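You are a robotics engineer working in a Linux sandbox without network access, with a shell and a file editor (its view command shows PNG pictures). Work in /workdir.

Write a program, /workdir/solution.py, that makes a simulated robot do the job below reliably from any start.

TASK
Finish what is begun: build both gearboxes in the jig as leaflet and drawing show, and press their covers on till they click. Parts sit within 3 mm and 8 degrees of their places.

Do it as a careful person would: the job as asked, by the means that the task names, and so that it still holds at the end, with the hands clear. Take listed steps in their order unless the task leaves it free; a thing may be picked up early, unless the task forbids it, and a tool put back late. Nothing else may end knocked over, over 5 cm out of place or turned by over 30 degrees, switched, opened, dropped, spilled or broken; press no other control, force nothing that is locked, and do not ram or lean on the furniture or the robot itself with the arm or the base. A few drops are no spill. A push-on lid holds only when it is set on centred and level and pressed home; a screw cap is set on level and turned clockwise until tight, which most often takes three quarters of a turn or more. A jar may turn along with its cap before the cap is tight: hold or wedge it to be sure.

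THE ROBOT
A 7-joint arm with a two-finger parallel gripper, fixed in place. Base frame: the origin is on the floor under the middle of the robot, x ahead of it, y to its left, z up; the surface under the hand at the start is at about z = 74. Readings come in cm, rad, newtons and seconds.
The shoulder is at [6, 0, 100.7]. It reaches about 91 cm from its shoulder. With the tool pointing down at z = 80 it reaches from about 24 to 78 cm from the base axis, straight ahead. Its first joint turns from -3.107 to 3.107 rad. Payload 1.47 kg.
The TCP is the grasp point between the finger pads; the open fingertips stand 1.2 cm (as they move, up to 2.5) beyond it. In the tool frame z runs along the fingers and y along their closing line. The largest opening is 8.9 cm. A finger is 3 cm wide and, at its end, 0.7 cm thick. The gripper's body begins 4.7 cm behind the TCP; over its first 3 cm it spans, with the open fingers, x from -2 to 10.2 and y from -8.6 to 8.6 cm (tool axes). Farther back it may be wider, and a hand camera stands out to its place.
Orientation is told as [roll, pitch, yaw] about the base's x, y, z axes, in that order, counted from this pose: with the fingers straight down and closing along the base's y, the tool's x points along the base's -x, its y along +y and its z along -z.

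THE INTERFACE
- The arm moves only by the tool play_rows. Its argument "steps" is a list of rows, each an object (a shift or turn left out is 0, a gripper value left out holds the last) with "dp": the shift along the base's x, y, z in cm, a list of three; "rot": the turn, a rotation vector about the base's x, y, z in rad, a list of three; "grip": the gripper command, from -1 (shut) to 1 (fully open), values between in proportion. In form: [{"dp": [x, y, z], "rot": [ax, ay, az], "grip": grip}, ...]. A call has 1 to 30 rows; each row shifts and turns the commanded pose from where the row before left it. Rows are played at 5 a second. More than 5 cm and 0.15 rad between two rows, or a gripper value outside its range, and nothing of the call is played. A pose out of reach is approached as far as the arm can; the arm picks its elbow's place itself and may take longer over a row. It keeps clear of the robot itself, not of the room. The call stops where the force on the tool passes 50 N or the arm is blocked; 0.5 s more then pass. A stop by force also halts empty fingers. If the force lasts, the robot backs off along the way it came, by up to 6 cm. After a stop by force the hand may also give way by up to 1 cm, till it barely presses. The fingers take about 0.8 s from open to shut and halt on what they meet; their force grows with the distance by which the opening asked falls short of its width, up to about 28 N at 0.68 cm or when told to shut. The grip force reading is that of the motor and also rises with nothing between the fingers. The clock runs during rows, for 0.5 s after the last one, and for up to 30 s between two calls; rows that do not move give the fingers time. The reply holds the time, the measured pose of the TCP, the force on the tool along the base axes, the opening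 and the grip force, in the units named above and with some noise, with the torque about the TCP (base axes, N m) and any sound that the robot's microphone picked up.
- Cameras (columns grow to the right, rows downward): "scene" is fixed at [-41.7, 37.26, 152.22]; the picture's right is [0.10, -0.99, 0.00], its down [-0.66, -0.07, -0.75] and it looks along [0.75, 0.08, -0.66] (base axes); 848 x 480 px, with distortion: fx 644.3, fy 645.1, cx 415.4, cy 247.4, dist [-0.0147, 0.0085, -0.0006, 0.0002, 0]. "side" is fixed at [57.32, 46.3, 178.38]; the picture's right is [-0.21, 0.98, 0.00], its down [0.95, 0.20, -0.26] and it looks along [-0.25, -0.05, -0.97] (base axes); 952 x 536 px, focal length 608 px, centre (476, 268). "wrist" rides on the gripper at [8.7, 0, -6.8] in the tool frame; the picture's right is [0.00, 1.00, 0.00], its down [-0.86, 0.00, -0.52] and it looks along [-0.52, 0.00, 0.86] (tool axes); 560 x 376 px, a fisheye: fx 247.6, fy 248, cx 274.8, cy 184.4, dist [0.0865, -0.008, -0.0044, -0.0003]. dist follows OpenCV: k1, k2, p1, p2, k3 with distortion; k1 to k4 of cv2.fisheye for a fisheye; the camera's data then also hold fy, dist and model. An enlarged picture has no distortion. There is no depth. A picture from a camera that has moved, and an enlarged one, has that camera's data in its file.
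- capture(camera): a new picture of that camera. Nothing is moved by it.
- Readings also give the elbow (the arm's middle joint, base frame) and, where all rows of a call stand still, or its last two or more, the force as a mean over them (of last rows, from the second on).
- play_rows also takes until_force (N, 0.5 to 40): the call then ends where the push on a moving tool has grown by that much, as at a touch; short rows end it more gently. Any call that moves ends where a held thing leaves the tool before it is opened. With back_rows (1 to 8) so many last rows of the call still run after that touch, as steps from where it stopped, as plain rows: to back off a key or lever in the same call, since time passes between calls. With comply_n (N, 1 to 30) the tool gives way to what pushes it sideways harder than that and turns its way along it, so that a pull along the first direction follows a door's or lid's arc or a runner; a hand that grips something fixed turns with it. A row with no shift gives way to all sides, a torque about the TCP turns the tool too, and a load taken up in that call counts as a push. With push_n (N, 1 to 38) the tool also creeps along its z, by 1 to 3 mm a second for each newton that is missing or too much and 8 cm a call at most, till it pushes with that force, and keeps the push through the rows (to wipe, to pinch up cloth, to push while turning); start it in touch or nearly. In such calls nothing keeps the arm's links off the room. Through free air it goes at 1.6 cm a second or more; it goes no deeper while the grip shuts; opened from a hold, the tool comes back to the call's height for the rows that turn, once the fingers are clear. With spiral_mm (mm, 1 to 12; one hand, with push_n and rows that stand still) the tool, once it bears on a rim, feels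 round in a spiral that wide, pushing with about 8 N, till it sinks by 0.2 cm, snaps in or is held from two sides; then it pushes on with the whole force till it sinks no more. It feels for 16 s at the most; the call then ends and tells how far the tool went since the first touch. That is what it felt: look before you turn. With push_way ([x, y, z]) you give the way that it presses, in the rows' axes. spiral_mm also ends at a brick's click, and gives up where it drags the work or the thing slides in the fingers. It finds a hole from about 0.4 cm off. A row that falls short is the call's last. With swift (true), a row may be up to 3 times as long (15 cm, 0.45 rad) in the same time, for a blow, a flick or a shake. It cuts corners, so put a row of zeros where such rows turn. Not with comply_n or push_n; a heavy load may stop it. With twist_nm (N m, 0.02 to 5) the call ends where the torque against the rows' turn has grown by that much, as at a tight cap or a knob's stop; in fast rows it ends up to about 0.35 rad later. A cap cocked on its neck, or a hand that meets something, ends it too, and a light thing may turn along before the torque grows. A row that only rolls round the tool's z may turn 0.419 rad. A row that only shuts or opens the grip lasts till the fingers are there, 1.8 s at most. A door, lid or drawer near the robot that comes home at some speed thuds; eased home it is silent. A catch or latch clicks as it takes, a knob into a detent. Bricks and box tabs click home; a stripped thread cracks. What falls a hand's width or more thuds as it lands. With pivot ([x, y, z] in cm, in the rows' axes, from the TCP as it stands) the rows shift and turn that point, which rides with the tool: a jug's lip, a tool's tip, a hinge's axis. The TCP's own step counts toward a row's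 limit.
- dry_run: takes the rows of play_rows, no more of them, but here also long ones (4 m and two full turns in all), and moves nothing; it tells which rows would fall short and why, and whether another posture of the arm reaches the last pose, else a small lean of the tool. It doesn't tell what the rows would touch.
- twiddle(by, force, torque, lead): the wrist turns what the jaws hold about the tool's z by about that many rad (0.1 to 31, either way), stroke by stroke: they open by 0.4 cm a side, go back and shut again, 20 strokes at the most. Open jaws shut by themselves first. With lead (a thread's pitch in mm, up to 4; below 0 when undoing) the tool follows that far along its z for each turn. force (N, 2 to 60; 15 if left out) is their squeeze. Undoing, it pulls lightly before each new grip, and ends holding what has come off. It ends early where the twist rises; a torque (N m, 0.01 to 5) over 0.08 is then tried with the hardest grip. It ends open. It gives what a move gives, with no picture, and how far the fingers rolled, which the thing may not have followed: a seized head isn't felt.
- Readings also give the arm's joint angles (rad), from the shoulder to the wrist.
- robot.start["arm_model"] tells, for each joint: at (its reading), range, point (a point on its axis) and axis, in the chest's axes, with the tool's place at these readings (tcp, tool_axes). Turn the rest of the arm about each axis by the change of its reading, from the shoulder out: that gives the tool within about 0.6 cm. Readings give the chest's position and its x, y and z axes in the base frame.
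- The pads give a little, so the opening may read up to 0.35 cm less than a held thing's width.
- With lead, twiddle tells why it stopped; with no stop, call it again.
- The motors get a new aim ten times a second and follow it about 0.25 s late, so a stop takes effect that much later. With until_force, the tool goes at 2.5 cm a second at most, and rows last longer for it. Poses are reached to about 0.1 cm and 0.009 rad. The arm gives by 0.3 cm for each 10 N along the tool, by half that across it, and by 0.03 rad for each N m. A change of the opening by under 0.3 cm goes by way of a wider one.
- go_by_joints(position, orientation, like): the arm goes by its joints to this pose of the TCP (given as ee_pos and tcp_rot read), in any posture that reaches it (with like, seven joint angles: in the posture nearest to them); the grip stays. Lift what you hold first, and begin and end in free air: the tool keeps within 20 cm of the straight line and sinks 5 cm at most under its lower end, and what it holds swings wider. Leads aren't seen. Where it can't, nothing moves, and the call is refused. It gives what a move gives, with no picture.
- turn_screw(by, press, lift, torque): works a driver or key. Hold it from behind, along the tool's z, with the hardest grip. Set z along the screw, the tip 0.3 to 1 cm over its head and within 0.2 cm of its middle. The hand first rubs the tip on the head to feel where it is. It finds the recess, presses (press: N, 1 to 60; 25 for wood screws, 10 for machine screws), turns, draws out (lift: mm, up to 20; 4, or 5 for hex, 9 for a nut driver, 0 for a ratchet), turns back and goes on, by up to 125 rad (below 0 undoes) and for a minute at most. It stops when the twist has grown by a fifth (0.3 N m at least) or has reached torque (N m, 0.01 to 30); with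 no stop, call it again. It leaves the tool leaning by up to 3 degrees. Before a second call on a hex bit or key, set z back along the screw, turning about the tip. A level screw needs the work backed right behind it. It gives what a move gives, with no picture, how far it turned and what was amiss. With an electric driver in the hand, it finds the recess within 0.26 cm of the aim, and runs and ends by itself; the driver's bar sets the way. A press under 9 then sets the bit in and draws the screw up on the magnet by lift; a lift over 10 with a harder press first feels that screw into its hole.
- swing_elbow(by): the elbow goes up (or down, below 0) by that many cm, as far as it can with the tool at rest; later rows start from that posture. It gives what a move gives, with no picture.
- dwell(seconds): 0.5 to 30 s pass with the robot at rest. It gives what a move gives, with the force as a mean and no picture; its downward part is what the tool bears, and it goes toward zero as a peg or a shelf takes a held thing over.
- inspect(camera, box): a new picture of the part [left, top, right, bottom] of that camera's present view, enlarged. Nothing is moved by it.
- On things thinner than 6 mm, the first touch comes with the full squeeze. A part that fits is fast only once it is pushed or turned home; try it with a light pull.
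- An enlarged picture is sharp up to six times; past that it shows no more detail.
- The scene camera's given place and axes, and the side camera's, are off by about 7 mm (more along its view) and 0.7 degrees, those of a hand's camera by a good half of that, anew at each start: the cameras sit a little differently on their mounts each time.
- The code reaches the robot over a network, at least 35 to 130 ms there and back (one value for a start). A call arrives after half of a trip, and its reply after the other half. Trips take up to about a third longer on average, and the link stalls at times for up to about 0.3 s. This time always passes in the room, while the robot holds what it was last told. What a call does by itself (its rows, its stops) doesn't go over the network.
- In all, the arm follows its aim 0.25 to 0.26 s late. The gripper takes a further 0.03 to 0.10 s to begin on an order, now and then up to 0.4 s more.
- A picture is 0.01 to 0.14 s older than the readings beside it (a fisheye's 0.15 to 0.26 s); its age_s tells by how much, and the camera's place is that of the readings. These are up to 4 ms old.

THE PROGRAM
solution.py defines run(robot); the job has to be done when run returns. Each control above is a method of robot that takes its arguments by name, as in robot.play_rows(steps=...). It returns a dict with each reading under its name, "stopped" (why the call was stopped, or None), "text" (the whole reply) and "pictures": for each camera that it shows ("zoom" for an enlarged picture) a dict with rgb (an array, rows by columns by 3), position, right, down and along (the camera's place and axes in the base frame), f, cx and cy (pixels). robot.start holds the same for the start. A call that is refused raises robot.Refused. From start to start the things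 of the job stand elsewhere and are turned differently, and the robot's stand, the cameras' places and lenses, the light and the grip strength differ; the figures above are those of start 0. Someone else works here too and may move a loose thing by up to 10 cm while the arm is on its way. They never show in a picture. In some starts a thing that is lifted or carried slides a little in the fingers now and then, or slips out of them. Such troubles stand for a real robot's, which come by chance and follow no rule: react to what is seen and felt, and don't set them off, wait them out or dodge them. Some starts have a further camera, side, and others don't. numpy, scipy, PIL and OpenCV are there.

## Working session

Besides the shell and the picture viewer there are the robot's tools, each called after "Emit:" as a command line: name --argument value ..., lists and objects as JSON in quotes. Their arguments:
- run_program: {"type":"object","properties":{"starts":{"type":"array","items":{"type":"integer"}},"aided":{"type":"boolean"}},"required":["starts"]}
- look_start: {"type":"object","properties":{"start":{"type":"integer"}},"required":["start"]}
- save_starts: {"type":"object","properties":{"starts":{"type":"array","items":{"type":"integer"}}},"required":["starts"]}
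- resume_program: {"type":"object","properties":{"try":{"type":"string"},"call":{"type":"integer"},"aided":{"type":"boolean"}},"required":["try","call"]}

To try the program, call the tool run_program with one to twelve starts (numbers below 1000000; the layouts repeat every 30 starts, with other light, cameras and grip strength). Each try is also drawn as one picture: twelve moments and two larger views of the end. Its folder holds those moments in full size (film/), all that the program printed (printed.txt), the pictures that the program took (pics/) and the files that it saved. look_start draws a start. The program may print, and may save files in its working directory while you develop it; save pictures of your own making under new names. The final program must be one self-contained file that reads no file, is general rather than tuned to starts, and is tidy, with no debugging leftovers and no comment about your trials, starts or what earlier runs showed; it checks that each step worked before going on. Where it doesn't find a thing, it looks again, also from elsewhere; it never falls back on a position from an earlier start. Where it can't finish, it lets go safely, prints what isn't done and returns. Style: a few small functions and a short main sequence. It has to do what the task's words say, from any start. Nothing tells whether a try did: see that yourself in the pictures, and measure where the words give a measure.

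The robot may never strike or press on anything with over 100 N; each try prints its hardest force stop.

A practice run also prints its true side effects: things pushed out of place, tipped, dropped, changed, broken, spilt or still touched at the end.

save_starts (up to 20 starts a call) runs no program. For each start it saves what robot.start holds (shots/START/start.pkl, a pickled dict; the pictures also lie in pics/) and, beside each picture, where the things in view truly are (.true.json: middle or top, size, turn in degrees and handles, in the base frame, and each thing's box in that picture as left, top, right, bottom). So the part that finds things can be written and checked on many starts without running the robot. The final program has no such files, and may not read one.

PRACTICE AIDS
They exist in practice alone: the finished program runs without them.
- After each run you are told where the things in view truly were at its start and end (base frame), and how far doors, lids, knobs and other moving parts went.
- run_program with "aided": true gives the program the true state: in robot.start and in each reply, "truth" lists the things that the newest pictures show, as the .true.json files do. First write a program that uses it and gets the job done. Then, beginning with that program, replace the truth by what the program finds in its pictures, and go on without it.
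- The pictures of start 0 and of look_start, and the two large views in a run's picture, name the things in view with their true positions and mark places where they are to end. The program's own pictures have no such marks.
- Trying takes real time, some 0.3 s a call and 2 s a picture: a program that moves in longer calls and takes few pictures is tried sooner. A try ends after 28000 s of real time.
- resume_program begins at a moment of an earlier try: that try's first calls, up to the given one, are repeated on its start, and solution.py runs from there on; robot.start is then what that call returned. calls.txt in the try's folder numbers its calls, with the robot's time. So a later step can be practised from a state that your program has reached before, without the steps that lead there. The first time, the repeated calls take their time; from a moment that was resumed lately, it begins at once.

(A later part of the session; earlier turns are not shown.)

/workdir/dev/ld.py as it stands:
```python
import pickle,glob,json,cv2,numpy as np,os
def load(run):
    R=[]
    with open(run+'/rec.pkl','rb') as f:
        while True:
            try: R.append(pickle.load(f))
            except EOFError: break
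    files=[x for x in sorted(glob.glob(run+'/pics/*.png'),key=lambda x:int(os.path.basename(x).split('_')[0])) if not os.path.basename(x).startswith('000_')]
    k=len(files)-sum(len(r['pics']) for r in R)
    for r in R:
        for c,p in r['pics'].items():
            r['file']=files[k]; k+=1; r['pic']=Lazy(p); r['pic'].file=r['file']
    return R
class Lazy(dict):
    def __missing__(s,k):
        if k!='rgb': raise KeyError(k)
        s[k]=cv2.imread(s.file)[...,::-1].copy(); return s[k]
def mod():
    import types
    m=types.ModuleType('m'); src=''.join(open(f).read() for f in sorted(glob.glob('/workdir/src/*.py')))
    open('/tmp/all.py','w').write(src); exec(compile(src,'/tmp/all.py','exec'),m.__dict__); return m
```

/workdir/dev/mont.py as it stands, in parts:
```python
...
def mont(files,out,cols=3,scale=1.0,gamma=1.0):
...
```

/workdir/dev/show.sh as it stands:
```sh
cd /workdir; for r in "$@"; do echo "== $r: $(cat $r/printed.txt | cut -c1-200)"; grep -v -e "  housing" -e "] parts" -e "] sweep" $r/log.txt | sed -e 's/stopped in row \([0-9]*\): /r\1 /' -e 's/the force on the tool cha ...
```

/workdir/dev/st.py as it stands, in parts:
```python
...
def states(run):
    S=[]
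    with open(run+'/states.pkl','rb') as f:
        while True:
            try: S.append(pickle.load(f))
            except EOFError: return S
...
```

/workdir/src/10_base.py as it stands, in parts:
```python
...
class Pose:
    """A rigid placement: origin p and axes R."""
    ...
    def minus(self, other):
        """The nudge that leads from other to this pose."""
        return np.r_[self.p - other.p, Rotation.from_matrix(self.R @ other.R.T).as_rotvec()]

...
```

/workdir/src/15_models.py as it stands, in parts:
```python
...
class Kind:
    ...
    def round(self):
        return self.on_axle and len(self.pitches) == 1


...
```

```bash
cd /workdir && grep -h "] parts" runs/020_start*/log.txt | cut -c1-330; cat dev/ov.py dev/mont.py dev/t_map.py; python - <<'E'
import json
for s in (1,4,22,6,7):
    T=json.load(open(f'shots/{s}/'+[f for f in __import__('os').listdir(f'shots/{s}') if f.endswith('true.json')][0])) if False else None
E
ls shots/1 shots/1/pics
```

```text
[64 95s] parts 29s cove [ 27.8 -13.4] | cove [  1.1 -11.7] | rack [-3.6  8.2] | rack [-10.5  -9.1] | moto [16.4 -9.1] | moto [-13.1 -16. ] | stop [-23.5   6.1] | stop [-23.5   1.1] | crow [-27.9   6.1] | cam  [-14.7   6.1] | crow [-27.9   1.1] | cam  [-14.7   1.1] | step [-19.1   1.1] | step [-19.1   6.1]
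[66 98s] parts 30s cove [18.6  3.4] | cove [ -0.2 -13. ] | rack [10.7 -8.5] | rack [7.  7.1] | moto [-9.   9.6] | moto LOST | stop [-23.6   6.3] | stop [-23.6   1.3] | crow [-28.    6.3] | cam  [-14.8   1.2] | crow [-28.    1.3] | cam  [-14.8   6.2] | step [-19.2   1.3] | step [-19.2   6.3]
[64 94s] parts 27s cove [15.4 -9.3] | cove [18.1  3.5] | rack [6.4 9.3] | rack [  0.6 -14.5] | moto [-6.1  7. ] | moto [-2.9 -8.1] | stop [-23.6   6.2] | stop [-23.6   1.2] | crow [-28.    6.2] | cam  [-14.8   6.2] | crow [-28.    1.2] | cam  [-14.8   1.2] | step [-19.2   1.2] | step [-19.2   6.2]
[64 99s] parts 25s cove [15.8 -0.6] | cove [ 35. -10.] | rack [ 5.2 -6.5] | rack [ 15.1 -16.1] | moto LOST | moto LOST | stop [-23.5   6.1] | stop [-23.5   1.1] | crow [-27.9   6.1] | cam  [-14.7   1.1] | crow [-27.9   1.1] | cam  [-14.7   6.1] | step [-19.1   1.1] | step [-19.1   6.1]
[64 96s] parts 33s cove [28.2 -1.1] | cove [14.7 -8.2] | rack [33.6 -5.5] | rack [15.   7.6] | moto [-9.7  0.7] | moto LOST | stop [-23.5   1.1] | stop [-23.5   6.1] | crow [-27.9   6.1] | cam  [-14.7   6.1] | crow [-27.9   1.1] | cam  [-14.7   1.1] | step [-19.1   1.1] | step [-19.1   6.1]
[64 94s] parts 32s cove [32.3  7.4] | cove [  6.8 -10.7] | rack [15.1 -0.3] | rack [15.7  0.7] | moto LOST | moto LOST | stop [-23.5   1.2] | stop [-23.5   6.2] | crow [-27.9   6.2] | cam  [-14.7   6.2] | crow [-27.9   1.2] | cam  [-14.7   1.2] | step [-19.1   1.2] | step [-19.1   6.2]
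[68 102s] parts 27s cove [-10.3  -8.7] | cove [  6.2 -12.3] | rack [ 16.7 -10.2] | rack [-10.    6.2] | moto [-19.5  -4.7] | moto LOST | stop [-23.6   1.2] | stop [-23.6   6.2] | crow [-28.    6.2] | cam  [-14.8   1.2] | crow [-28.    1.2] | cam  [-14.8   6.2] | step [-19.2   1.2] | step [-19.2   6.2]
[64 96s] parts 30s cove [13.9 -1.9] | cove [10.4 10.1] | rack [31.   8.9] | rack [-34.8   0.9] | moto LOST | moto LOST | stop [-23.5   1.1] | stop [-23.5   6.1] | crow [-27.9   6.1] | cam  [-14.7   1.1] | crow [-27.9   1.1] | cam  [-14.7   6.1] | step [-19.1   1.1] | step [-19.1   6.1]
[93 147s] parts 25s cove [31.7  4.6] | cove [ 20.  -20.7] | rack [-12.1  -4. ] | rack [17.  -7.1] | moto [15.4 -7.1] | moto LOST | stop [-19.2   1.1] | stop [-28.    6.1] | crow [-28.    1.1] | cam  [-14.8   1.1] | crow [-23.6   1.1] | cam  [-23.6   6.1] | step [-19.2   6.1] | step [-14.8   6.1]
[66 101s] parts 27s cove [  8.  -13.1] | cove [ 2.7 -4.8] | rack [-9.   5.4] | rack [-5.4 -7.6] | moto [ -8.6 -14.2] | moto LOST | stop [-23.6   6.1] | stop [-23.6   1.1] | crow [-28.    6.1] | cam  [-14.8   6.1] | crow [-19.2   1.1] | cam  [-14.8   1.1] | step [-19.2   6.1] | step [-28.    1.1]
import cv2,numpy as np
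def overlay(m,view,shape,pose,scale=1,crop=None,img=None,col=(0,0,255)):
    im=view.rgb[...,::-1].copy() if img is None else img
    if scale!=1 and img is None: im=cv2.resize(im,None,fx=scale,fy=scale,interpolation=cv2.INTER_CUBIC)
    for v in np.split(shape.corners,shape.splits):
        p=(view.project(pose(v))+.5)*scale-.5
        cv2.polylines(im,[cv2.convexHull((p*16).astype(np.int32))],True,col,1,cv2.LINE_AA,4)
    if crop:
        c=(view.project(pose.p)+.5)*scale; im=cv2.getRectSubPix(im,(crop,crop),(float(round(c[0])),float(round(c[1]))))
    return im
def cal(m,run):
    import pickle; a=pickle.load(open(run+'/cal.pkl','rb')); return m.Pose(a[0],a[1]),m.Pose(a[2],a[3])
def tablecol(m,view,tray):
    sh=m.Sheet(tray@m.Pose.of(0,-11),(20,8),.2); px=view.sample(sh.points).reshape(-1,3); return np.median(px[px.sum(1)>0],0)
import cv2,numpy as np,sys,glob
def mont(files,out,cols=3,scale=1.0,gamma=1.0):
    ims=[cv2.imread(x) if isinstance(x,str) else x for x in files]
    h=max(i.shape[0] for i in ims);w=max(i.shape[1] for i in ims)
    ims=[cv2.copyMakeBorder(i,0,h-i.shape[0],0,w-i.shape[1],0) for i in ims]
    while len(ims)%cols: ims.append(np.zeros_like(ims[0]))
    m=np.vstack([np.hstack(ims[i:i+cols]) for i in range(0,len(ims),cols)])
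    if scale!=1: m=cv2.resize(m,None,fx=scale,fy=scale,interpolation=cv2.INTER_AREA if scale<1 else cv2.INTER_CUBIC)
    if gamma!=1: m=(255*(m/255.)**gamma).astype(np.uint8)
    cv2.imwrite(out,m,[1,92])
if __name__=='__main__':
    mont(sys.argv[5:],sys.argv[1],int(sys.argv[2]),float(sys.argv[3]),float(sys.argv[4]))
import sys; sys.path.insert(0,'/workdir/dev')
from st import *
m=mod(); ims=[]
for run in sys.argv[1:]:
    R=load(run); S=states(run); b=bench(m,run,S[0]); V=[m.View(r['pic'],b.fix) for r in R if 'file' in r and r['tag']=='sweep' and r['n']<=S[0]['n']]
    b.map_table(V); P=b.plan.points; im=np.zeros(P.shape,np.float32); best=np.full(P.shape[:2],1e9)
    for v in V:
        x=v.sample(P); d=np.linalg.norm(P-v.camera.p-[0,0,0],axis=2); ok=x.any(2)&(d<best)&m.Sight(v,b.plan,b.table_colour).seen; im[ok]=x[ok]; best[ok]=d[ok]
    im=np.clip(im*1.3,0,255).astype(np.uint8)[...,::-1].copy()
    cv2.drawContours(im,m.outlines(b.ground>74.01),-1,(0,0,255),1); cv2.drawContours(im,m.outlines(b.on_table),-1,(0,255,0),1)
    for p in [s for s in S if s['parts']][0]['parts']:
        k={k.name:k for k in m.LEAFLET_ORDER}[p[0]]; cv2.polylines(im,[cv2.convexHull(b.plan.cells(m.Pose(*p[1])(k.shape.corners)).astype(np.int32))],True,(255,0,255),1)
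    ims.append(im[::-1][20:560])
mont(ims,'v/a.jpg',1 if len(ims)<3 else 2,1 if len(ims)<3 else .6)
shots/1:
pics
start.pkl

shots/1/pics:
000_scene.json
000_scene.png
000_scene.true.json
000_side.json
000_side.png
000_side.true.json
000_wrist.json
000_wrist.png
000_wrist.true.json
```

```bash
cd /workdir && python dev/t_map.py runs/020_start1 runs/020_start4 runs/020_start22 runs/020_start7
```

```text
(no output)
```

View /workdir/v/a.jpg

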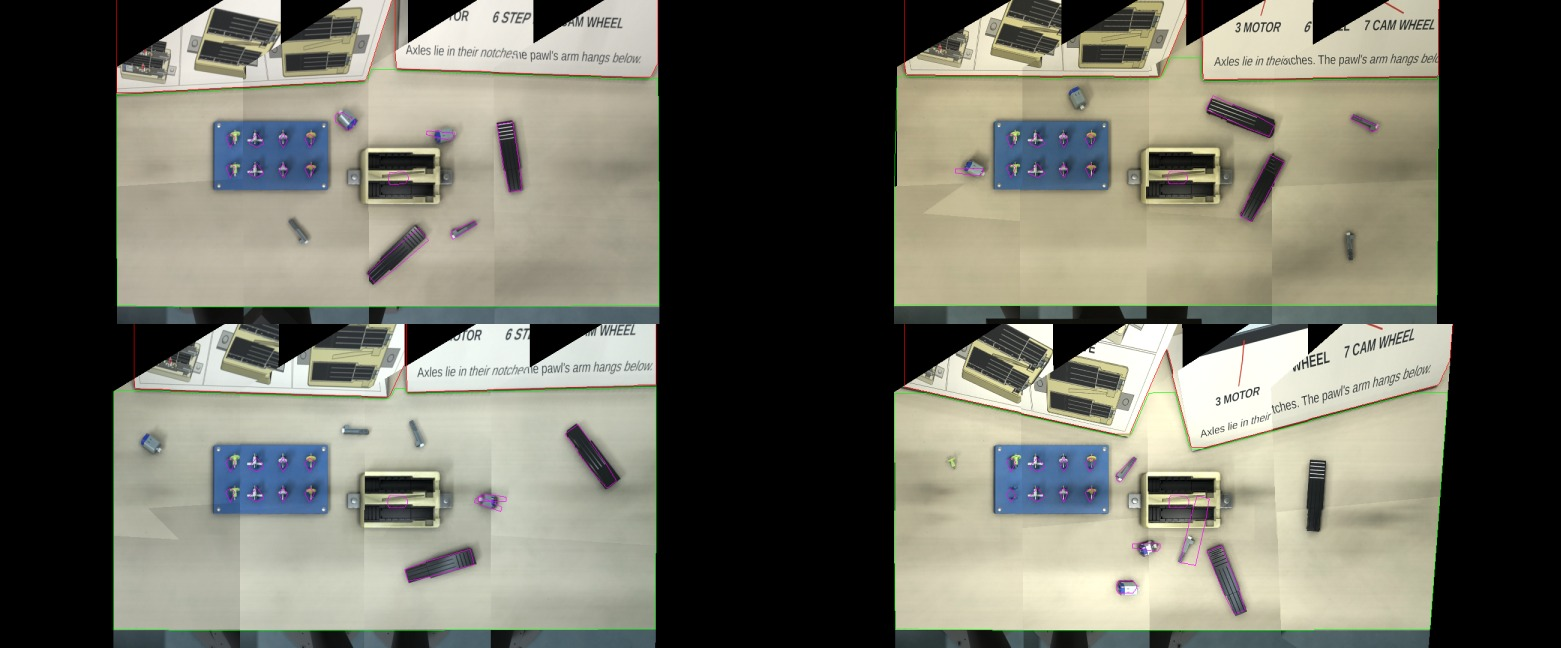

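```bash
cd /workdir && bash dev/show.sh runs/020_start6 | head -40; bash dev/show.sh runs/020_start7; python dev/t_map.py runs/020_start6 runs/020_start15 runs/020_start16 runs/020_start3
```

```text
== runs/020_start6: Stopped, as a motor couldn't be brought to its seat. Not done: motor 1, motor 2, crown wheel 1, crown wheel 2, stop pawl 1, stop pawl 2, step wheel 1, step wheel 2, cam wheel 1, cam wheel 2, rack 1, r
[59 94s]   unwind [0.611, -0.105, -0.007, 2.361, -0.002, 0.883, -1.752]
[93 147s] install motor 0
[102 183s]   measure motor NONE 10s
[102 183s] SWEEP [39.] -11
[106 197s] SWEEP [-9 12 33 54] -7
[122 217s] SWEEP [-19  -2  15  32  49  66] 0
[146 250s]   EXAMINE lost motor [-37.97   5.12   1.  ] y159
[155 273s]   measure motor [-37.74   5.26   0.73] y158 tilt 6 like 0.84 10s err 9.4 z0.8 t0
[164 303s]   PICK FAILED 2.88 1.94
[173 314s]   measure motor NONE 7s
[173 314s] SWEEP [-14.] 0
[177 330s]   EXAMINE lost motor [-37.97   5.16   1.  ] y159
[186 342s]   measure motor [-37.7    5.26   0.67] y158 tilt 7 like 0.86 10s err 9.4 z0.8 t0
[194 371s]   PICK FAILED 2.87 1.94
[203 382s]   measure motor NONE 6s
[203 382s] SWEEP [-14.] 0
[207 398s]   EXAMINE lost motor [-37.98   5.19   1.  ] y159
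[216 410s]   measure motor [-37.78   5.21   0.79] y157 tilt 5 like 0.84 9s err 9.5 z0.8 t0
[225 439s]   PICK FAILED 2.88 1.94
[234 451s]   measure motor NONE 6s
[234 451s] SWEEP [-14.] 0
[238 465s]   EXAMINE lost motor [-38.02   5.16   1.  ] y161
[247 477s]   measure motor [-37.75   5.24   0.72] y157 tilt 16 like 0.84 9s err 9.5 z0.8 t0
[256 506s]   PICK FAILED 2.9 1.94
[265 518s]   measure motor NONE 6s
[265 518s] SWEEP [-14.] 0
[269 532s]   EXAMINE lost motor [-37.98   5.14   1.  ] y158
[278 544s]   measure motor [-37.75   5.25   0.72] y157 tilt 10 like 0.86 9s err 9.5 z0.8 t0
[286 572s]   PICK FAILED 2.9 1.94
[289 582s]   unwind [1.028, -0.075, 0.03, 2.33, -0.003, 0.887, -1.293]
[298 596s]   measure motor NONE 6s
[298 596s] SWEEP [-14.] 0
[302 610s]   EXAMINE lost motor [-37.97   5.17   1.  ] y159
[311 622s]   measure motor [-37.74   5.26   0.76] y157 tilt 7 like 0.85 10s err 9.5 z0.8 t0
[319 651s]   PICK FAILED 2.88 1.94
[328 662s]   measure motor NONE 6s
[328 662s] SWEEP [-14.] 0
[332 676s]   EXAMINE lost motor [-37.95   5.17   1.  ] y159
[341 688s]   measure motor [-37.72   5.22   0.77] y157 tilt 12 like 0.84 9s err 9.5 z0.8 t0
== runs/020_start7: Stopped, as a motor couldn't be brought to its seat. Not done: motor 1, motor 2, crown wheel 1, crown wheel 2, stop pawl 1, stop pawl 2, step wheel 1, step wheel 2, cam wheel 1, cam wheel 2, rack 1, r
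[32 50s]   unwind [0.607, 0.15, 0.016, 2.059, -0.002, 0.93, -1.733]
[66 101s] install motor 0
[75 138s]   measure motor [ -8.61 -14.23   0.77] y0 tilt 0 like 0.66 1s err 0.2 z0.8 t0
[106 182s]   measure motor [-3.78  2.17  2.23] y18 tilt 89 like 0.67 10s err 0.1 z2.3 t16
[106 182s]   NOT SEATED motor [ 0.03 -0.01  0.38] [ 88. -14.  14.]
[106 182s]   staging took 11
[106 182s] STAGE motor  w 1.54 pick [-3.75  2.17  2.22] y180 [1. 0.] release [-13.47  -7.77   1.45] y180 [0. 0.] tilt 90
[121 231s]   PICK FAILED 2.55 1.5399999999999996
[130 241s]   measure motor [-3.79  2.19  2.2 ] y-18 tilt 89 like 0.53 9s err 0.1 z2.3 t16
[130 241s]   NOT SEATED motor [ 0.05 -0.03  0.35] [-88. -17. -15.]
[130 241s]   staging took 12
[130 241s] STAGE motor  w 1.54 pick [-3.77  2.19  2.24] y-178 [-1.  0.] release [-13.48  -7.77   1.55] y-178 [0. 0.] tilt 90
[138 276s]   PICK FAILED 2.55 1.5400000000000007
[147 285s]   measure motor [-3.85  2.12  2.22] y1 tilt 15 like 0.49 10s err 0.2 z2.3 t16
[147 285s]   NOT SEATED motor [-0.03 -0.07  0.37] [ -4. -15.   2.]
[150 301s]    # r4 FORCE [54.21, 32.89, 79.71] 0.26
[160 317s]   RUB False [0.54, 0.01]
[169 326s]   measure motor [-3.84  2.19  1.75] y-0 tilt 89 like 0.64 10s err 0.2 z1.9 t0
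[169 326s]   NOT SEATED motor [-0.17 -0.06 -0.1 ] [89.  2. -1.]
[169 326s]   staging took 11
[169 326s] STAGE motor  w 2.50 pick [-4.05  1.36  2.36] y-89 [-2.  0.] release [-13.74  -7.94   2.06] y-89 [ -0. -45.] tilt 44
[193 384s]   measure motor [-13.47  -7.31   0.95] y1 tilt 58 like 0.74 11s err 0.1 z1.0 t57
[193 384s] STAGE motor  w 3.30 pick [-13.52  -6.33   0.56] y-88 [0. 0.] release [-13.54  -6.95   1.49] y-88 [ 0. 60.] tilt 2
[229 451s]   measure motor [-13.67  -7.79   0.76] y2 tilt 5 like 0.68 1s err 0.2 z0.8 t0
[237 469s]    # r4 FORCE [54.6, 33.06, 78.97] 1.94
[242 478s]   unwind [0.539, 0.169, 0.028, 2.033, -0.007, 0.941, -1.787]
[251 487s]   measure motor [-3.63  2.37  2.33] y15 tilt 82 like 0.62 11s err 0.1 z2.3 t24
[251 487s]   NOT SEATED motor [0.04 0.07 0.48] [82. -9. 12.]
[251 487s]   staging took 12
[251 487s] STAGE motor  w 2.50 pick [-4.11  3.08  3.07] y-84 [14. 15.] release [-13.85  -6.71   1.13] y-84 [  0. -40.] tilt 27
[265 537s]    # r7 FORCE [42.02, 34.88, 77.28] 2.56
[277 550s]   measure motor [-13.71  -7.96   0.75] y4 tilt 5 like 0.73 10s err 0.1 z0.8 t0
[284 576s]    # r7 the held thing left the tool [54.6, 32.89, 80.37] 1.45
[296 589s]   measure motor [-3.59  1.91  2.01] y5 tilt 8 like 0.38 1s err 0.2 z2.2 t58
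[296 589s]   NOT SEATED motor [ 0.03 -0.29  0.16] [ 8. -0.  4.]
[309 611s]   RUB False [0.61, 0.03]
[318 620s]   measure motor [-3.58  2.06  1.93] y7 tilt 14 like 0.41 1s err 0.3 z2.2 t57
[318 620s]   NOT SEATED motor [ 0.05 -0.17  0.08] [14.  1.  6.]
[333 646s]   RUB False [0.4, 0.04]
[342 654s]   measure motor [-3.6   2.44  2.14] y-3 tilt 84 like 0.52 10s err 0.1 z2.1 t81
[342 654s]   NOT SEATED motor [0.01 0.19 0.29] [-84.  -3.  -3.]
[342 654s] STAGE motor  w 2.50 pick [-3.9   2.7   2.67] y-90 [  5. -15.] release [-13.74  -8.24   1.49] y-90 [-0. 60.] tilt 9
[364 711s] end 210
```

View /workdir/v/a.jpg

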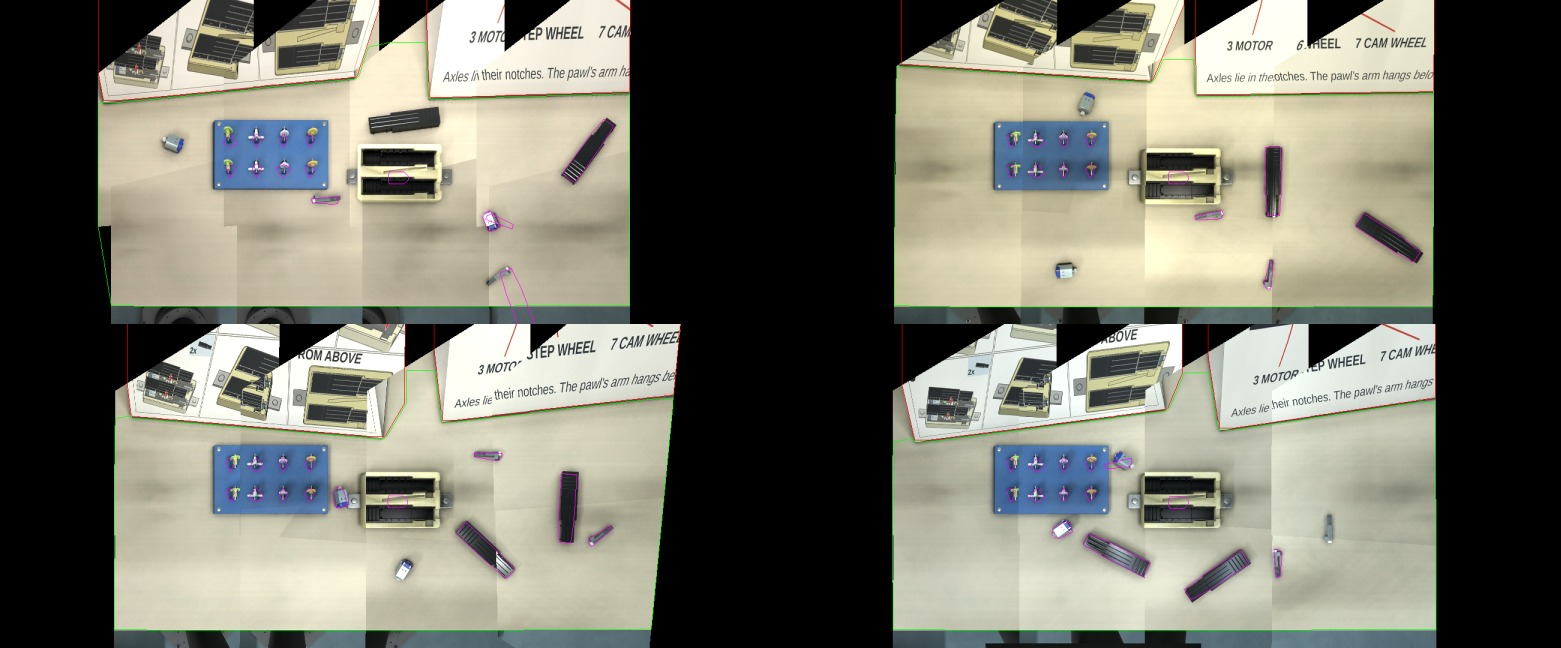

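```bash
cd /workdir && cat dev/calls.py dev/t_seat.py; python dev/calls.py runs/020_start6 146 165; python - <<'E'
import sys; sys.path.insert(0,'dev')
from st import *
R=load('runs/020_start6')
P=[r for r in R if 'file' in r and 146<r['n']<=173]
for r in P: print(r['n'],[(t['name'],t['centre']) for t in r['reply'].get('truth',[])][:4])
mont([r['file'] for r in P],'v/a.jpg',3,.5)
E
```

```text
import sys; sys.path.insert(0,'/workdir/dev')
from st import *
m=mod(); run=sys.argv[1]; R=load(run); a,b=int(sys.argv[2]),int(sys.argv[3]); S=states(run); s=[s for s in S if s['n']<=max(a,S[0]['n'])][-1]; tray=m.Pose(*s['tray']); J=m.Pose(m.Pose(*s['jig']).p,tray.R)
for r in R:
    if a<=r['n']<=b and r['name']!='inspect':
        d=r['reply']; k={x:y for x,y in r['args'].items() if x not in('steps','seconds','position','orientation','like')}; st=r['args'].get('steps',[])
        p=m.Pose.of(*d['ee_pos'],*d['tcp_rot'])
        print(r['n'],r['name'][:5],len(st) or '',k or '',f"g{(st[-1]['grip']+1)*4.45:.2f}" if st else '','->',J.inverse()(p.p),f"y{np.degrees(m.wrapped(p.yaw-J.yaw)):.0f} w{d['grip_width']} gf{d['grip_force']} F{d['ft_force']}",(d['stopped'] or '')[:50])
import sys; sys.path.insert(0,'/workdir/dev')
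from st import *
m=mod(); ims=[]; run=sys.argv[1]; R=load(run); ns=list(map(int,sys.argv[2:]))
for s in [s for s in states(run) if s['kind']=='examine' and s['n'] in ns]:
    b=bench(m,run,s); V,T=views(m,R,s); part=b.parts[s['part']]
    h=min(b.housings,key=lambda h:abs(h.inverse()(s['guess'][0])[1])); h=b.fit_housing(V,[h]); seat=h@m.Pose(part.kind.seat); sh=m.Sheet(seat,(4.4,3),.0125)
    print(s['n'],part.kind.name,near(T,part.kind.name,seat.p))
    for v in V:
        im=(255*np.clip(v.sample(sh.points)/220,0,1)**.7).astype(np.uint8)[...,::-1].copy()
        for pc in part.kind.shape.pieces:
            rays=seat(pc)-v.camera.p; c=sh.cells(v.camera.p+rays*(seat.p[2]-v.camera.p[2])/rays[:,2:]); cv2.polylines(im,[cv2.convexHull((c*16).astype(np.int32))],True,(0,0,255),1,cv2.LINE_AA,4)
        ims.append(im[::-1])
mont(ims,'v/a.jpg',3 if len(ns)<5 else 6)
147 play_ 20  g3.00 -> [-30.12   5.35   8.11] y-0 w2.98 gf0.2 F[-0.3, -0.8, -0.1] 
148 dwell    -> [-30.13   5.34   8.11] y-0 w2.98 gf0.0 F[0.0, -0.2, -0.1] 
150 play_ 3  g3.00 -> [-35.54   0.     8.06] y-0 w2.98 gf0.1 F[-0.1, -1.0, -0.2] 
151 dwell    -> [-35.49   0.03   8.06] y-0 w2.98 gf0.1 F[-0.6, 1.1, -0.7] 
153 play_ 4  g3.00 -> [-35.56  10.61   8.09] y-0 w2.98 gf0.0 F[0.6, 0.7, 0.6] 
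154 dwell    -> [-35.55  10.61   8.08] y-0 w2.98 gf0.1 F[-0.3, -0.3, 0.3] 
156 play_ 30  g2.94 -> [-37.57  -1.4    6.53] y174 w2.98 gf0.0 F[-0.7, -0.3, 0.5] 
157 play_ 6  g2.94 -> [-37.76   5.31   6.46] y159 w2.98 gf0.0 F[0.7, 0.0, 0.8] 
158 play_ 2  g2.94 -> [-37.73   5.35   5.2 ] y159 w2.98 gf0.1 F[0.1, 0.1, -0.1] 
159 play_ 7 {'until_force': 6} g2.94 -> [-37.74   5.3    3.01] y159 w2.98 gf0.0 F[-0.3, -0.3, 0.3] 
160 play_ 4  g2.94 -> [-37.64   5.28   3.03] y159 w2.98 gf0.0 F[-0.2, 0.3, 0.1] 
161 play_ 4  g2.94 -> [-37.52   5.23   2.99] y159 w2.98 gf0.1 F[-0.1, 0.3, -0.2] 
162 play_ 5  g1.44 -> [-37.52   5.23   3.  ] y158 w1.42 gf0.2 F[-0.6, -0.6, 0.2] 
163 play_ 3  g2.94 -> [-37.53   5.24   3.  ] y158 w2.88 gf0.1 F[-0.1, -0.6, -0.3] 
164 play_ 4  g2.94 -> [-37.57   5.17   4.52] y158 w2.88 gf0.0 F[-0.4, -0.1, 0.4] 
165 play_ 13  g2.94 -> [-45.72   4.11   7.69] y-172 w2.88 gf0.0 F[-0.2, 0.2, -0.4] 
149 [('housing half', [57.2, 30.2, 75.4]), ('can motor', [32.6, 59.0, 74.8]), ('crown wheel', [40.1, 52.7, 75.6]), ('stop pawl', [43.2, 49.6, 75.5])]
152 [('housing half', [57.2, 30.2, 75.4]), ('can motor', [32.6, 59.0, 74.8]), ('crown wheel', [40.1, 52.7, 75.6]), ('stop pawl', [43.2, 49.6, 75.5])]
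155 [('housing half', [57.2, 30.2, 75.4]), ('can motor', [32.6, 59.0, 74.8]), ('crown wheel', [40.1, 52.7, 75.6]), ('stop pawl', [43.2, 49.6, 75.5])]
167 [('housing half', [57.2, 30.2, 75.4]), ('can motor', [32.6, 59.0, 74.8]), ('crown wheel', [40.1, 52.7, 75.6]), ('stop pawl', [43.2, 49.6, 75.5])]
170 [('housing half', [57.2, 30.2, 75.4]), ('can motor', [32.6, 59.0, 74.8]), ('crown wheel', [40.1, 52.7, 75.6]), ('stop pawl', [43.2, 49.6, 75.5])]
173 [('housing half', [57.2, 30.2, 75.4]), ('can motor', [32.6, 59.0, 74.8]), ('crown wheel', [40.1, 52.7, 75.6]), ('stop pawl', [43.2, 49.6, 75.5])]
```

View /workdir/v/a.jpg

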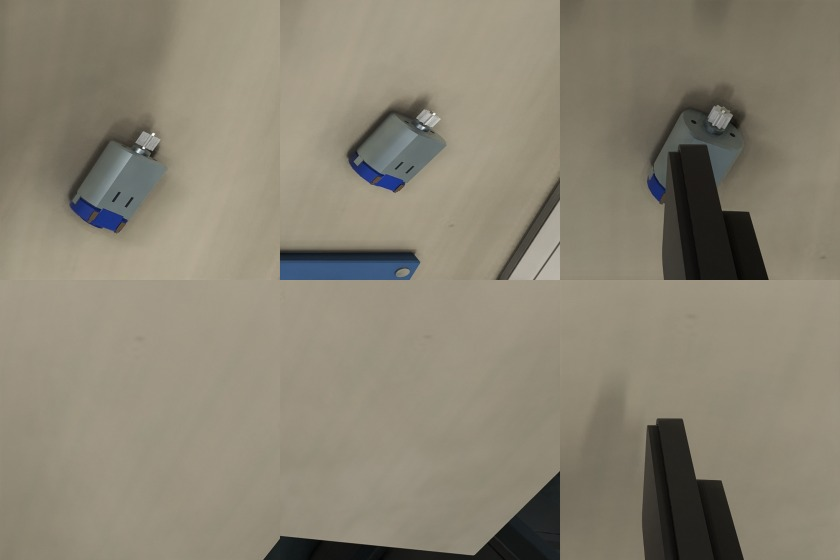

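```bash
cd /workdir && python - <<'E'
import sys,glob; sys.path.insert(0,'dev')
from st import *
m=mod()
for run in sorted(glob.glob('runs/0[12]*')):
    try: s=states(run)[0]
    except Exception as e: continue
    print(run,m.Pose(*s['fix']).minus(m.Pose())*[1,1,1,57,57,57],s['tray'][0],np.degrees(m.Pose(*s['tray']).yaw).round(1),s['n'])
R=load('runs/020_start6')
P=[r for r in R if 'file' in r and r['n']<=40]
print([r['n'] for r in P])
mont([r['file'] for r in P],'v/a.jpg',5,.45)
E
```

```text
runs/015_start2 [-0.15  0.12  0.01  0.03  0.31 -0.17] [28.76 53.29 74.  ] -45.1 46
runs/017_start0 [-0.   -0.34  1.12 -0.55  0.61 -0.1 ] [21.68 53.16 74.  ] -45.0 46
runs/017_start2 [-0.18  0.16  0.02  0.17  0.42 -0.17] [28.76 53.28 74.  ] -45.1 46
runs/018_start2 [-0.18  0.16  0.02  0.17  0.42 -0.17] [28.76 53.28 74.  ] -45.1 0
runs/020_start0 [ 0.03 -0.31  1.13 -0.45  0.5  -0.1 ] [21.67 53.16 74.  ] -45.0 46
runs/020_start1 [-0.03  0.17  0.1  -0.57 -0.13 -0.11] [35.81 39.02 74.  ] -45.0 48
runs/020_start10 [ 0.25  0.31  0.07  0.29  0.14 -0.36] [25.18 49.64 74.  ] -45.0 46
runs/020_start15 [ 0.32 -0.19  0.48  0.29 -0.37  0.38] [39.46 49.7  74.  ] -45.0 46
runs/020_start16 [-0.37 -0.3  -0.02 -0.45 -0.35  0.21] [42.99 46.2  74.  ] -45.0 46
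runs/020_start22 [-0.21  0.02 -0.28 -0.08  0.13  0.21] [28.74 60.3  74.  ] -45.1 46
runs/020_start3 [ 0.02 -0.17 -0.29 -0.02 -0.37 -0.03] [48.04 12.29 74.  ] -90.0 50
runs/020_start4 [ 0.22  0.38 -0.01  0.14  0.29  0.24] [47.94 12.36 74.  ] -90.0 46
runs/020_start6 [-7.8  -3.66 -1.86 -0.29 -0.    0.2 ] [33.76 43.68 74.  ] -45.0 75
runs/020_start7 [ 0.03 -0.19  0.94 -0.04  0.43 -0.41] [42.87 46.14 74.  ] -45.0 48
[3, 7, 10, 13, 16, 21, 24, 27, 30, 34, 37, 40]
```

View /workdir/v/a.jpg

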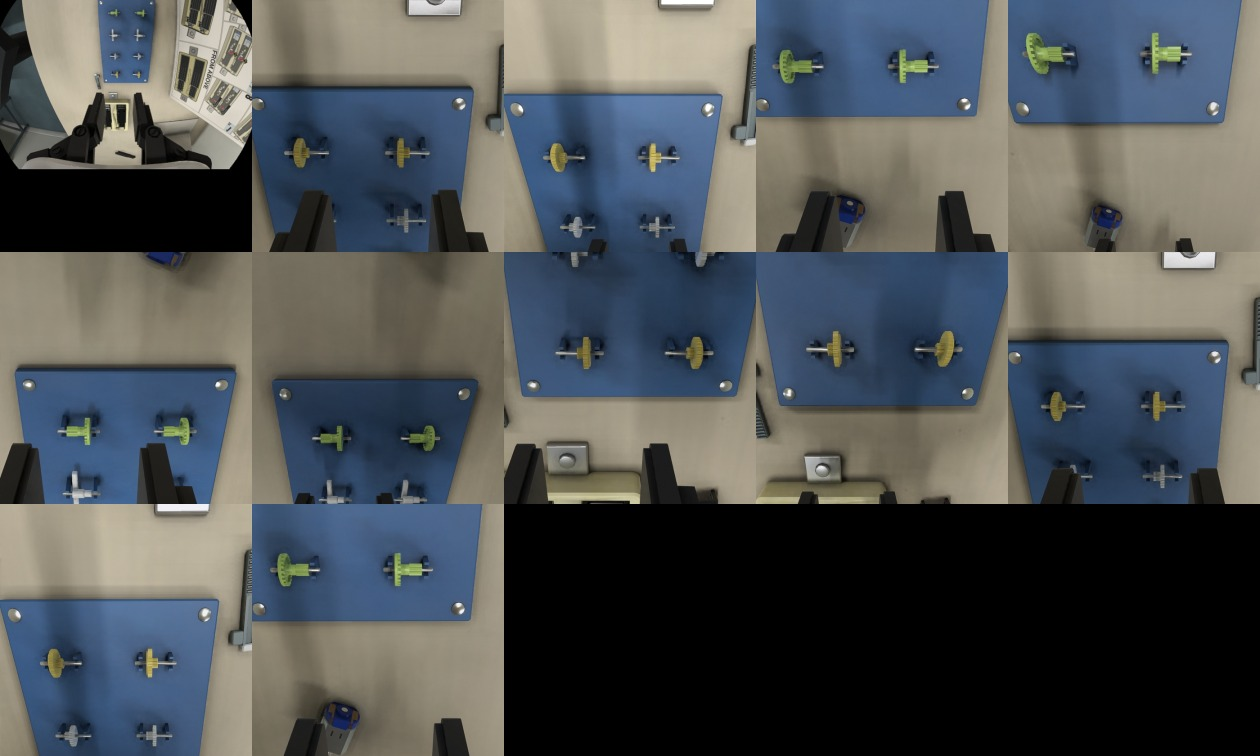

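```bash
cd /workdir && grep housing runs/020_start7/log.txt | head -12; python dev/calls.py runs/020_start7 76 98; python dev/calls.py runs/020_start7 230 243;  python dev/t_seat.py runs/020_start7 97 242 160
```

```text
[57 90s]   housing [-0.    2.27  0.  ] y-0 -0.1 err [-0.   -0.12]
[66 101s]   housing [-0.02 -2.14  0.  ] y0 -0.1 err [ 0.06 -0.07]
[106 182s]   housing [0.02 2.18 0.  ] y-0 -0.2 err [ 0.03 -0.07]
[130 241s]   housing [-0.    2.21  0.  ] y-0 -0.2 err [-0.   -0.04]
[147 285s]   housing [0.01 2.18 0.  ] y-0 -0.2 err [ 0.01 -0.07]
[169 326s]   housing [0.17 2.28 0.  ] y1 0.5 err [ 0.03 -0.11]
[251 487s]   housing [0.17 2.34 0.  ] y1 0.5 err [ 0.03 -0.05]
[296 589s]   housing [0.2  2.29 0.  ] y1 1.2 err [-0.01 -0.03]
[318 620s]   housing [0.2  2.32 0.  ] y1 1.2 err [ 0.05 -0.07]
[342 654s]   housing [0.22 2.31 0.  ] y1 0.8 err [ 0.08 -0.08]
76 play_ 11  g2.94 -> [ -8.91 -14.06   6.38] y0 w3.02 gf0.0 F[-0.6, -0.6, 0.0] 
77 play_ 2  g2.94 -> [ -9.06 -14.1    5.17] y0 w3.02 gf0.1 F[0.0, 0.6, 0.0] 
78 play_ 7 {'until_force': 6} g2.94 -> [ -9.04 -14.14   2.96] y0 w3.02 gf0.0 F[0.2, -0.4, -0.5] 
79 play_ 4  g2.94 -> [ -8.93 -14.13   2.98] y0 w3.02 gf0.0 F[-0.4, -1.0, 0.8] 
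80 play_ 4  g2.94 -> [ -8.92 -14.12   3.08] y0 w3.02 gf0.0 F[0.2, -1.2, -0.1] 
81 play_ 4  g2.94 -> [ -8.94 -14.23   3.01] y0 w3.02 gf0.1 F[0.2, 0.0, 0.2] 
82 play_ 5  g1.44 -> [ -8.95 -14.23   3.02] y0 w1.9 gf12.4 F[0.5, -0.6, 0.1] 
83 play_ 4  g1.44 -> [ -8.85 -14.23   4.19] y0 w1.9 gf13.2 F[-0.5, 0.6, -0.2] 
84 play_ 7  g1.44 -> [-3.78  2.48  6.52] y0 w1.9 gf12.7 F[1.3, -0.4, 0.3] 
85 play_ 2  g1.44 -> [-4.    2.4   5.84] y0 w1.9 gf12.7 F[0.7, 0.9, 0.1] 
86 play_ 4 {'until_force': 5} g1.44 -> [-4.11  2.37  4.79] y0 w1.9 gf12.7 F[0.1, 0.3, 3.2] 
87 play_ 4  g1.44 -> [-4.09  2.3   4.77] y0 w1.9 gf12.6 F[1.3, 0.6, 3.1] 
88 play_ 4  g1.44 -> [-4.09  2.28  4.76] y-0 w1.9 gf13.3 F[0.0, 0.2, 4.2] 
89 play_ 4  g1.44 -> [-4.08  2.26  4.77] y-0 w1.9 gf12.3 F[1.3, -0.4, 4.3] 
90 play_ 4  g1.44 -> [-4.13  2.22  4.78] y-0 w1.9 gf13.0 F[0.2, -0.7, 4.7] 
91 play_ 4  g1.44 -> [-4.13  2.28  4.74] y-0 w1.9 gf12.8 F[-0.7, -0.4, 5.2] 
92 play_ 4  g1.44 -> [-4.13  2.34  4.62] y-0 w1.9 gf12.6 F[-0.2, -0.2, 5.9] 
93 play_ 4  g1.44 -> [-4.14  2.34  4.6 ] y0 w1.9 gf12.8 F[0.1, 1.0, 5.0] 
94 play_ 4  g1.44 -> [-4.13  2.31  4.58] y0 w1.9 gf12.8 F[-1.9, -0.6, 6.3] 
95 play_ 3  g2.54 -> [-4.14  2.29  4.61] y-0 w2.56 gf0.1 F[0.6, 0.4, -0.6] 
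96 play_ 3  g2.54 -> [-4.14  2.29  4.61] y-0 w2.56 gf0.1 F[0.7, 0.0, 1.1] 
97 play_ 4  g2.54 -> [-4.17  2.19  5.76] y-0 w2.56 gf0.0 F[-0.5, 0.2, 0.2] 
98 play_ 5  g2.54 -> [4.21 2.13 8.21] y-0 w2.56 gf0.1 F[-0.4, 0.3, 0.4] 
230 play_ 19  g2.94 -> [-14.04  -7.72   6.46] y2 w2.93 gf0.0 F[0.0, 0.2, -0.3] 
231 play_ 2  g2.94 -> [-14.1   -7.82   5.1 ] y2 w2.93 gf0.0 F[0.2, 0.2, 0.0] 
232 play_ 7 {'until_force': 6} g2.94 -> [-13.95  -7.75   2.98] y2 w2.93 gf0.1 F[-0.6, -0.7, 0.4] 
233 play_ 5  g1.44 -> [-13.95  -7.75   2.98] y2 w1.94 gf12.7 F[0.9, -1.0, -0.5] 
234 play_ 4  g1.44 -> [-13.92  -7.79   4.25] y2 w1.94 gf12.8 F[-1.2, 0.1, 0.1] 
235 play_ 7  g1.44 -> [-3.79  2.58  6.22] y0 w1.94 gf12.8 F[-0.3, -0.3, 0.0] 
236 play_ 2  g1.44 -> [-3.77  2.56  5.6 ] y0 w1.94 gf12.2 F[-0.2, 0.0, -0.2] 
237 play_ 4 {'until_force': 5} g1.44 -> [-3.86  2.58  4.97] y0 w1.94 gf12.8 F[-0.1, 0.0, 0.7] stopped in row 4: the force on the tool changed by
238 play_ 3  g2.54 -> [-3.85  2.58  4.97] y0 w2.53 gf0.1 F[0.0, -0.4, 0.7] 
239 play_ 3  g2.54 -> [-3.85  2.58  4.97] y0 w2.53 gf0.0 F[-0.1, -0.9, 0.1] 
240 play_ 4  g2.54 -> [-3.88  2.61  6.51] y0 w2.53 gf0.0 F[0.1, -0.2, 0.6] 
241 play_ 6  g2.54 -> [-3.71 -6.8  16.02] y0 w2.53 gf0.0 F[-0.2, 0.5, 0.4] 
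242 go_by    -> [-3.93 -6.5  16.  ] y0 w2.53 gf0.0 F[-0.9, -0.4, -0.6] 
243 play_ 7  g2.54 -> [4.57 2.34 8.75] y1 w2.53 gf0.0 F[0.3, -0.4, 0.5] 
97 motor {'name': 'can motor', 'centre': [54.4, 32.8, 76.3], 'size': [3.2, 1.9, 1.5], 'yaw': -45.0, 'tilt': 16, 'foot_top_z': [75.1, 77.5]}
160 motor {'name': 'can motor', 'centre': [54.5, 32.8, 75.9], 'size': [3.2, 1.9, 1.5], 'yaw': -44.0, 'tilt': 0, 'foot_top_z': [75.1, 76.6]}
```

View /workdir/v/a.jpg

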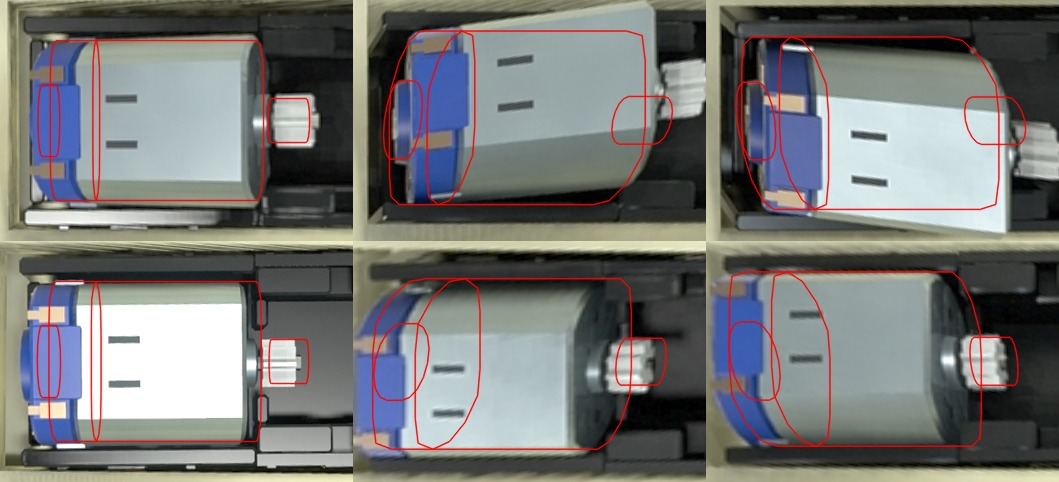

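```bash
cd /workdir && bash dev/show.sh runs/020_start0 | sed -n '/install crown wheel 1/,/install stop pawl 0/p'; bash dev/show.sh runs/020_start3 | sed -n '/install crown wheel 1/,/install stop pawl 0/p;/install cam wheel 1/,/install rack 0/p';  bash dev/show.sh runs/020_start10 | sed -n '/install crown wheel 0/,/install crown wheel 1/p'; grep -h "seated motor" runs/0{15,17,18,19,20}*/log.txt | cut -d']' -f2- | tr '\n' ';'
```

```text
[201 344s] install crown wheel 1
[210 358s]   measure crown wheel [-27.88   1.13   1.61] y-0 tilt 0 like 0.65 1s err 0.1 z1.6 t90
[234 391s]   measure crown wheel [-1.69 -2.09  2.13] y-17 tilt 1 like 0.75 1s err 0.1 z2.1 t90
[234 391s]   NOT SEATED crown wheel [-0.09 -0.07  0.33] [ -1.   0. -17.]
[252 423s]   RUB False [0.18, 0.01]
[261 432s]   measure crown wheel [-1.62 -2.17  2.13] y-16 tilt 1 like 0.77 1s err 0.1 z2.1 t90
[261 432s]   NOT SEATED crown wheel [-0.06 -0.1   0.33] [ -1.   0. -16.]
[276 460s]   RUB False [0.17, 0.02]
[285 468s]   measure crown wheel [-1.64 -2.22  2.11] y-16 tilt 0 like 0.78 1s err 0.1 z2.1 t90
[285 468s]   NOT SEATED crown wheel [-0.04 -0.09  0.31] [ -0.   0. -16.]
[297 492s]   RUB False [0.15, 0.02]
[306 501s]   measure crown wheel [-1.69 -2.3   2.12] y-16 tilt 0 like 0.79 1s err 0.1 z2.1 t90
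[306 501s]   NOT SEATED crown wheel [-0.11 -0.15  0.32] [ -0.   0. -16.]
[306 501s] STAGE crown wheel  w 0.26 pick [-0.51 -2.16  2.52] y-16 [-0.  0.] release [-26.81   1.6    2.05] y0 [0. 0.] tilt 0
[314 519s]   PICK FAILED 1.27 0.2600000000000002
[323 528s]   measure crown wheel [-1.7  -2.28  2.12] y-17 tilt 0 like 0.76 1s err 0.1 z2.1 t90
[323 528s]   NOT SEATED crown wheel [-0.13 -0.15  0.32] [ -0.   0. -17.]
[343 563s]   RUB False [0.17, 0.03]
[352 572s]   measure crown wheel [-1.81 -2.4   2.12] y-17 tilt 0 like 0.78 1s err 0.1 z2.1 t90
[352 572s]   NOT SEATED crown wheel [-0.04 -0.24  0.32] [ -0.   0. -16.]
[363 595s]   RUB False [0.14, 0.02]
[372 603s]   measure crown wheel [-1.88 -2.32  2.11] y-16 tilt 0 like 0.77 1s err 0.1 z2.1 t90
[372 603s]   NOT SEATED crown wheel [-0.08 -0.23  0.31] [ -0.   0. -16.]
[383 626s]   RUB False [0.18, 0.01]
[392 634s]   measure crown wheel [-2.04 -2.24  2.04] y-14 tilt 8 like 0.75 1s err 0.1 z2.0 t98
[392 634s]   NOT SEATED crown wheel [-0.25 -0.17  0.24] [ -8.   1. -14.]
[392 634s] STAGE crown wheel  w 0.26 pick [-0.85 -2.    2.38] y166 [8. 0.] release [-26.81   1.6    2.05] y-180 [0. 0.] tilt 0
[418 679s]   measure crown wheel [-27.88   1.11   1.58] y-0 tilt 2 like 0.64 1s err 0.1 z1.6 t90
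[441 716s]   measure crown wheel [-1.64 -2.18  1.89] y-1 tilt 1 like 0.64 1s err 0.2 z1.8 t90
[441 716s]   seated crown wheel [ 0.03 -0.07  0.09] [-1.  0. -1.]
[441 716s] install stop pawl 0
[252 425s] install crown wheel 1
[261 438s]   measure crown wheel [-27.92   1.23   1.57] y0 tilt 0 like 0.65 1s err 0.1 z1.6 t90
[285 471s]   measure crown wheel [-0.98 -1.87  2.12] y1 tilt 1 like 0.75 1s err 0.1 z2.1 t90
[285 471s]   NOT SEATED crown wheel [0.7  0.12 0.32] [-1. -0.  1.]
[285 471s] STAGE crown wheel  w 0.26 pick [-0.89 -1.39  2.51] y1 [-1.  0.] release [-27.86   1.7    2.05] y-0 [0. 0.] tilt 0
[313 514s]   measure crown wheel [-27.93   1.25   1.6 ] y0 tilt 0 like 0.64 1s err 0.1 z1.6 t90
[335 544s]   measure crown wheel [-1.65 -1.95  1.89] y0 tilt 1 like 0.65 1s err 0.1 z1.8 t90
[335 544s]   seated crown wheel [0.01 0.01 0.09] [-1. -0.  0.]
[335 544s] install stop pawl 0
[521 810s] install cam wheel 1
[530 823s]   measure cam wheel [-14.73   6.21   1.63] y0 tilt 1 like 0.53 1s err 0.1 z1.6 t90
[544 848s]   unwind [0.182, -0.412, -0.485, 2.606, -0.237, 0.918, -1.693]
[553 857s]   measure cam wheel [ 1.43 -1.92  2.04] y6 tilt 8 like 0.52 1s err 0.0 z2.0 t97
[553 857s]   NOT SEATED cam wheel [0.09 0.07 0.24] [-8. -0.  6.]
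[568 885s]   RUB False [0.16, 0.02]
[577 894s]   measure cam wheel [ 1.7  -1.98  1.99] y11 tilt 7 like 0.57 1s err 0.1 z2.0 t98
[577 894s]   NOT SEATED cam wheel [0.2  0.01 0.19] [-7. -1. 10.]
[587 915s]   RUB False [0.14, 0.01]
[596 924s]   measure cam wheel [ 1.74 -2.02  2.03] y12 tilt 8 like 0.55 1s err 0.0 z2.0 t97
[596 924s]   NOT SEATED cam wheel [0.2  0.02 0.23] [-8. -1. 12.]
[608 948s]   RUB False [0.18, 0.01]
[617 957s]   measure cam wheel [ 1.61 -2.05  1.95] y11 tilt 6 like 0.58 1s err 0.1 z2.0 t98
[617 957s]   NOT SEATED cam wheel [0.2  0.   0.15] [-6. -1. 11.]
[617 957s] STAGE cam wheel  w 0.28 pick [ 2.42 -1.51  2.3 ] y11 [-6.  0.] release [-13.87   1.56   2.04] y-0 [0. 0.] tilt 0
[640 992s]   measure cam wheel [-14.77   1.31   1.57] y0 tilt 0 like 0.57 1s err 0.0 z1.6 t90
[662 1022s]   measure cam wheel [ 1.45 -2.07  1.85] y-0 tilt 1 like 0.47 1s err 0.1 z1.8 t90
[662 1022s]   seated cam wheel [ 0.03 -0.01  0.05] [-1.  0. -0.]
[662 1022s] install rack 0
[232 415s] install crown wheel 0
[241 429s]   measure crown wheel [-27.95   6.19   1.61] y0 tilt 0 like 0.64 1s err 0.1 z1.6 t90
[270 471s]   measure crown wheel [-1.86  2.36  2.15] y1 tilt 1 like 0.72 1s err 0.1 z2.1 t90
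[270 471s]   NOT SEATED crown wheel [-0.22  0.04  0.35] [-1. -0.  1.]
[281 493s]   RUB True [0.04, 0.02]
[290 502s]   measure crown wheel [-1.52  2.18  1.9 ] y0 tilt 1 like 0.73 1s err 0.1 z1.8 t90
[290 502s]   seated crown wheel [ 0.01 -0.06  0.1 ] [-1.  0. -1.]
[290 502s] install crown wheel 1
   seated motor [ 0.11 -0.01 -0.03] [ 0. -4. -0.];   seated motor [ 0.02 -0.1   0.13] [-0. -4. -0.];   seated motor [0.1  0.02 0.03] [-1.  4.  0.];   seated motor [-0.01  0.01 -0.11] [ 0.  3. -1.];   seated motor [ 0.06 -0.   -0.  ] [-0.  1. -0.];   seated motor [ 0.14 -0.01  0.  ] [ 0. -0. -0.];   seated motor [-0.05 -0.1  -0.08] [5. 4. 0.];   seated motor [-0.03 -0.14 -0.06] [-0. -2. -0.];   seated motor [-0.09 -0.02 -0.06] [-4. -2. -0.];   seated motor [-0.04  0.03 -0.07] [-5. -3. -1.];   seated motor [-0.01 -0.04 -0.03] [-7. -2. -2.];   seated motor [-0.05 -0.12  0.01] [ 3. -2.  0.];   seated motor [ 0.04  0.08 -0.05] [-8. -3. -1.];   seated motor [ 0.06  0.08 -0.1 ] [-7. -3.  0.];   seated motor [-0.08 -0.1  -0.  ] [ 0. -0. -0.];
```

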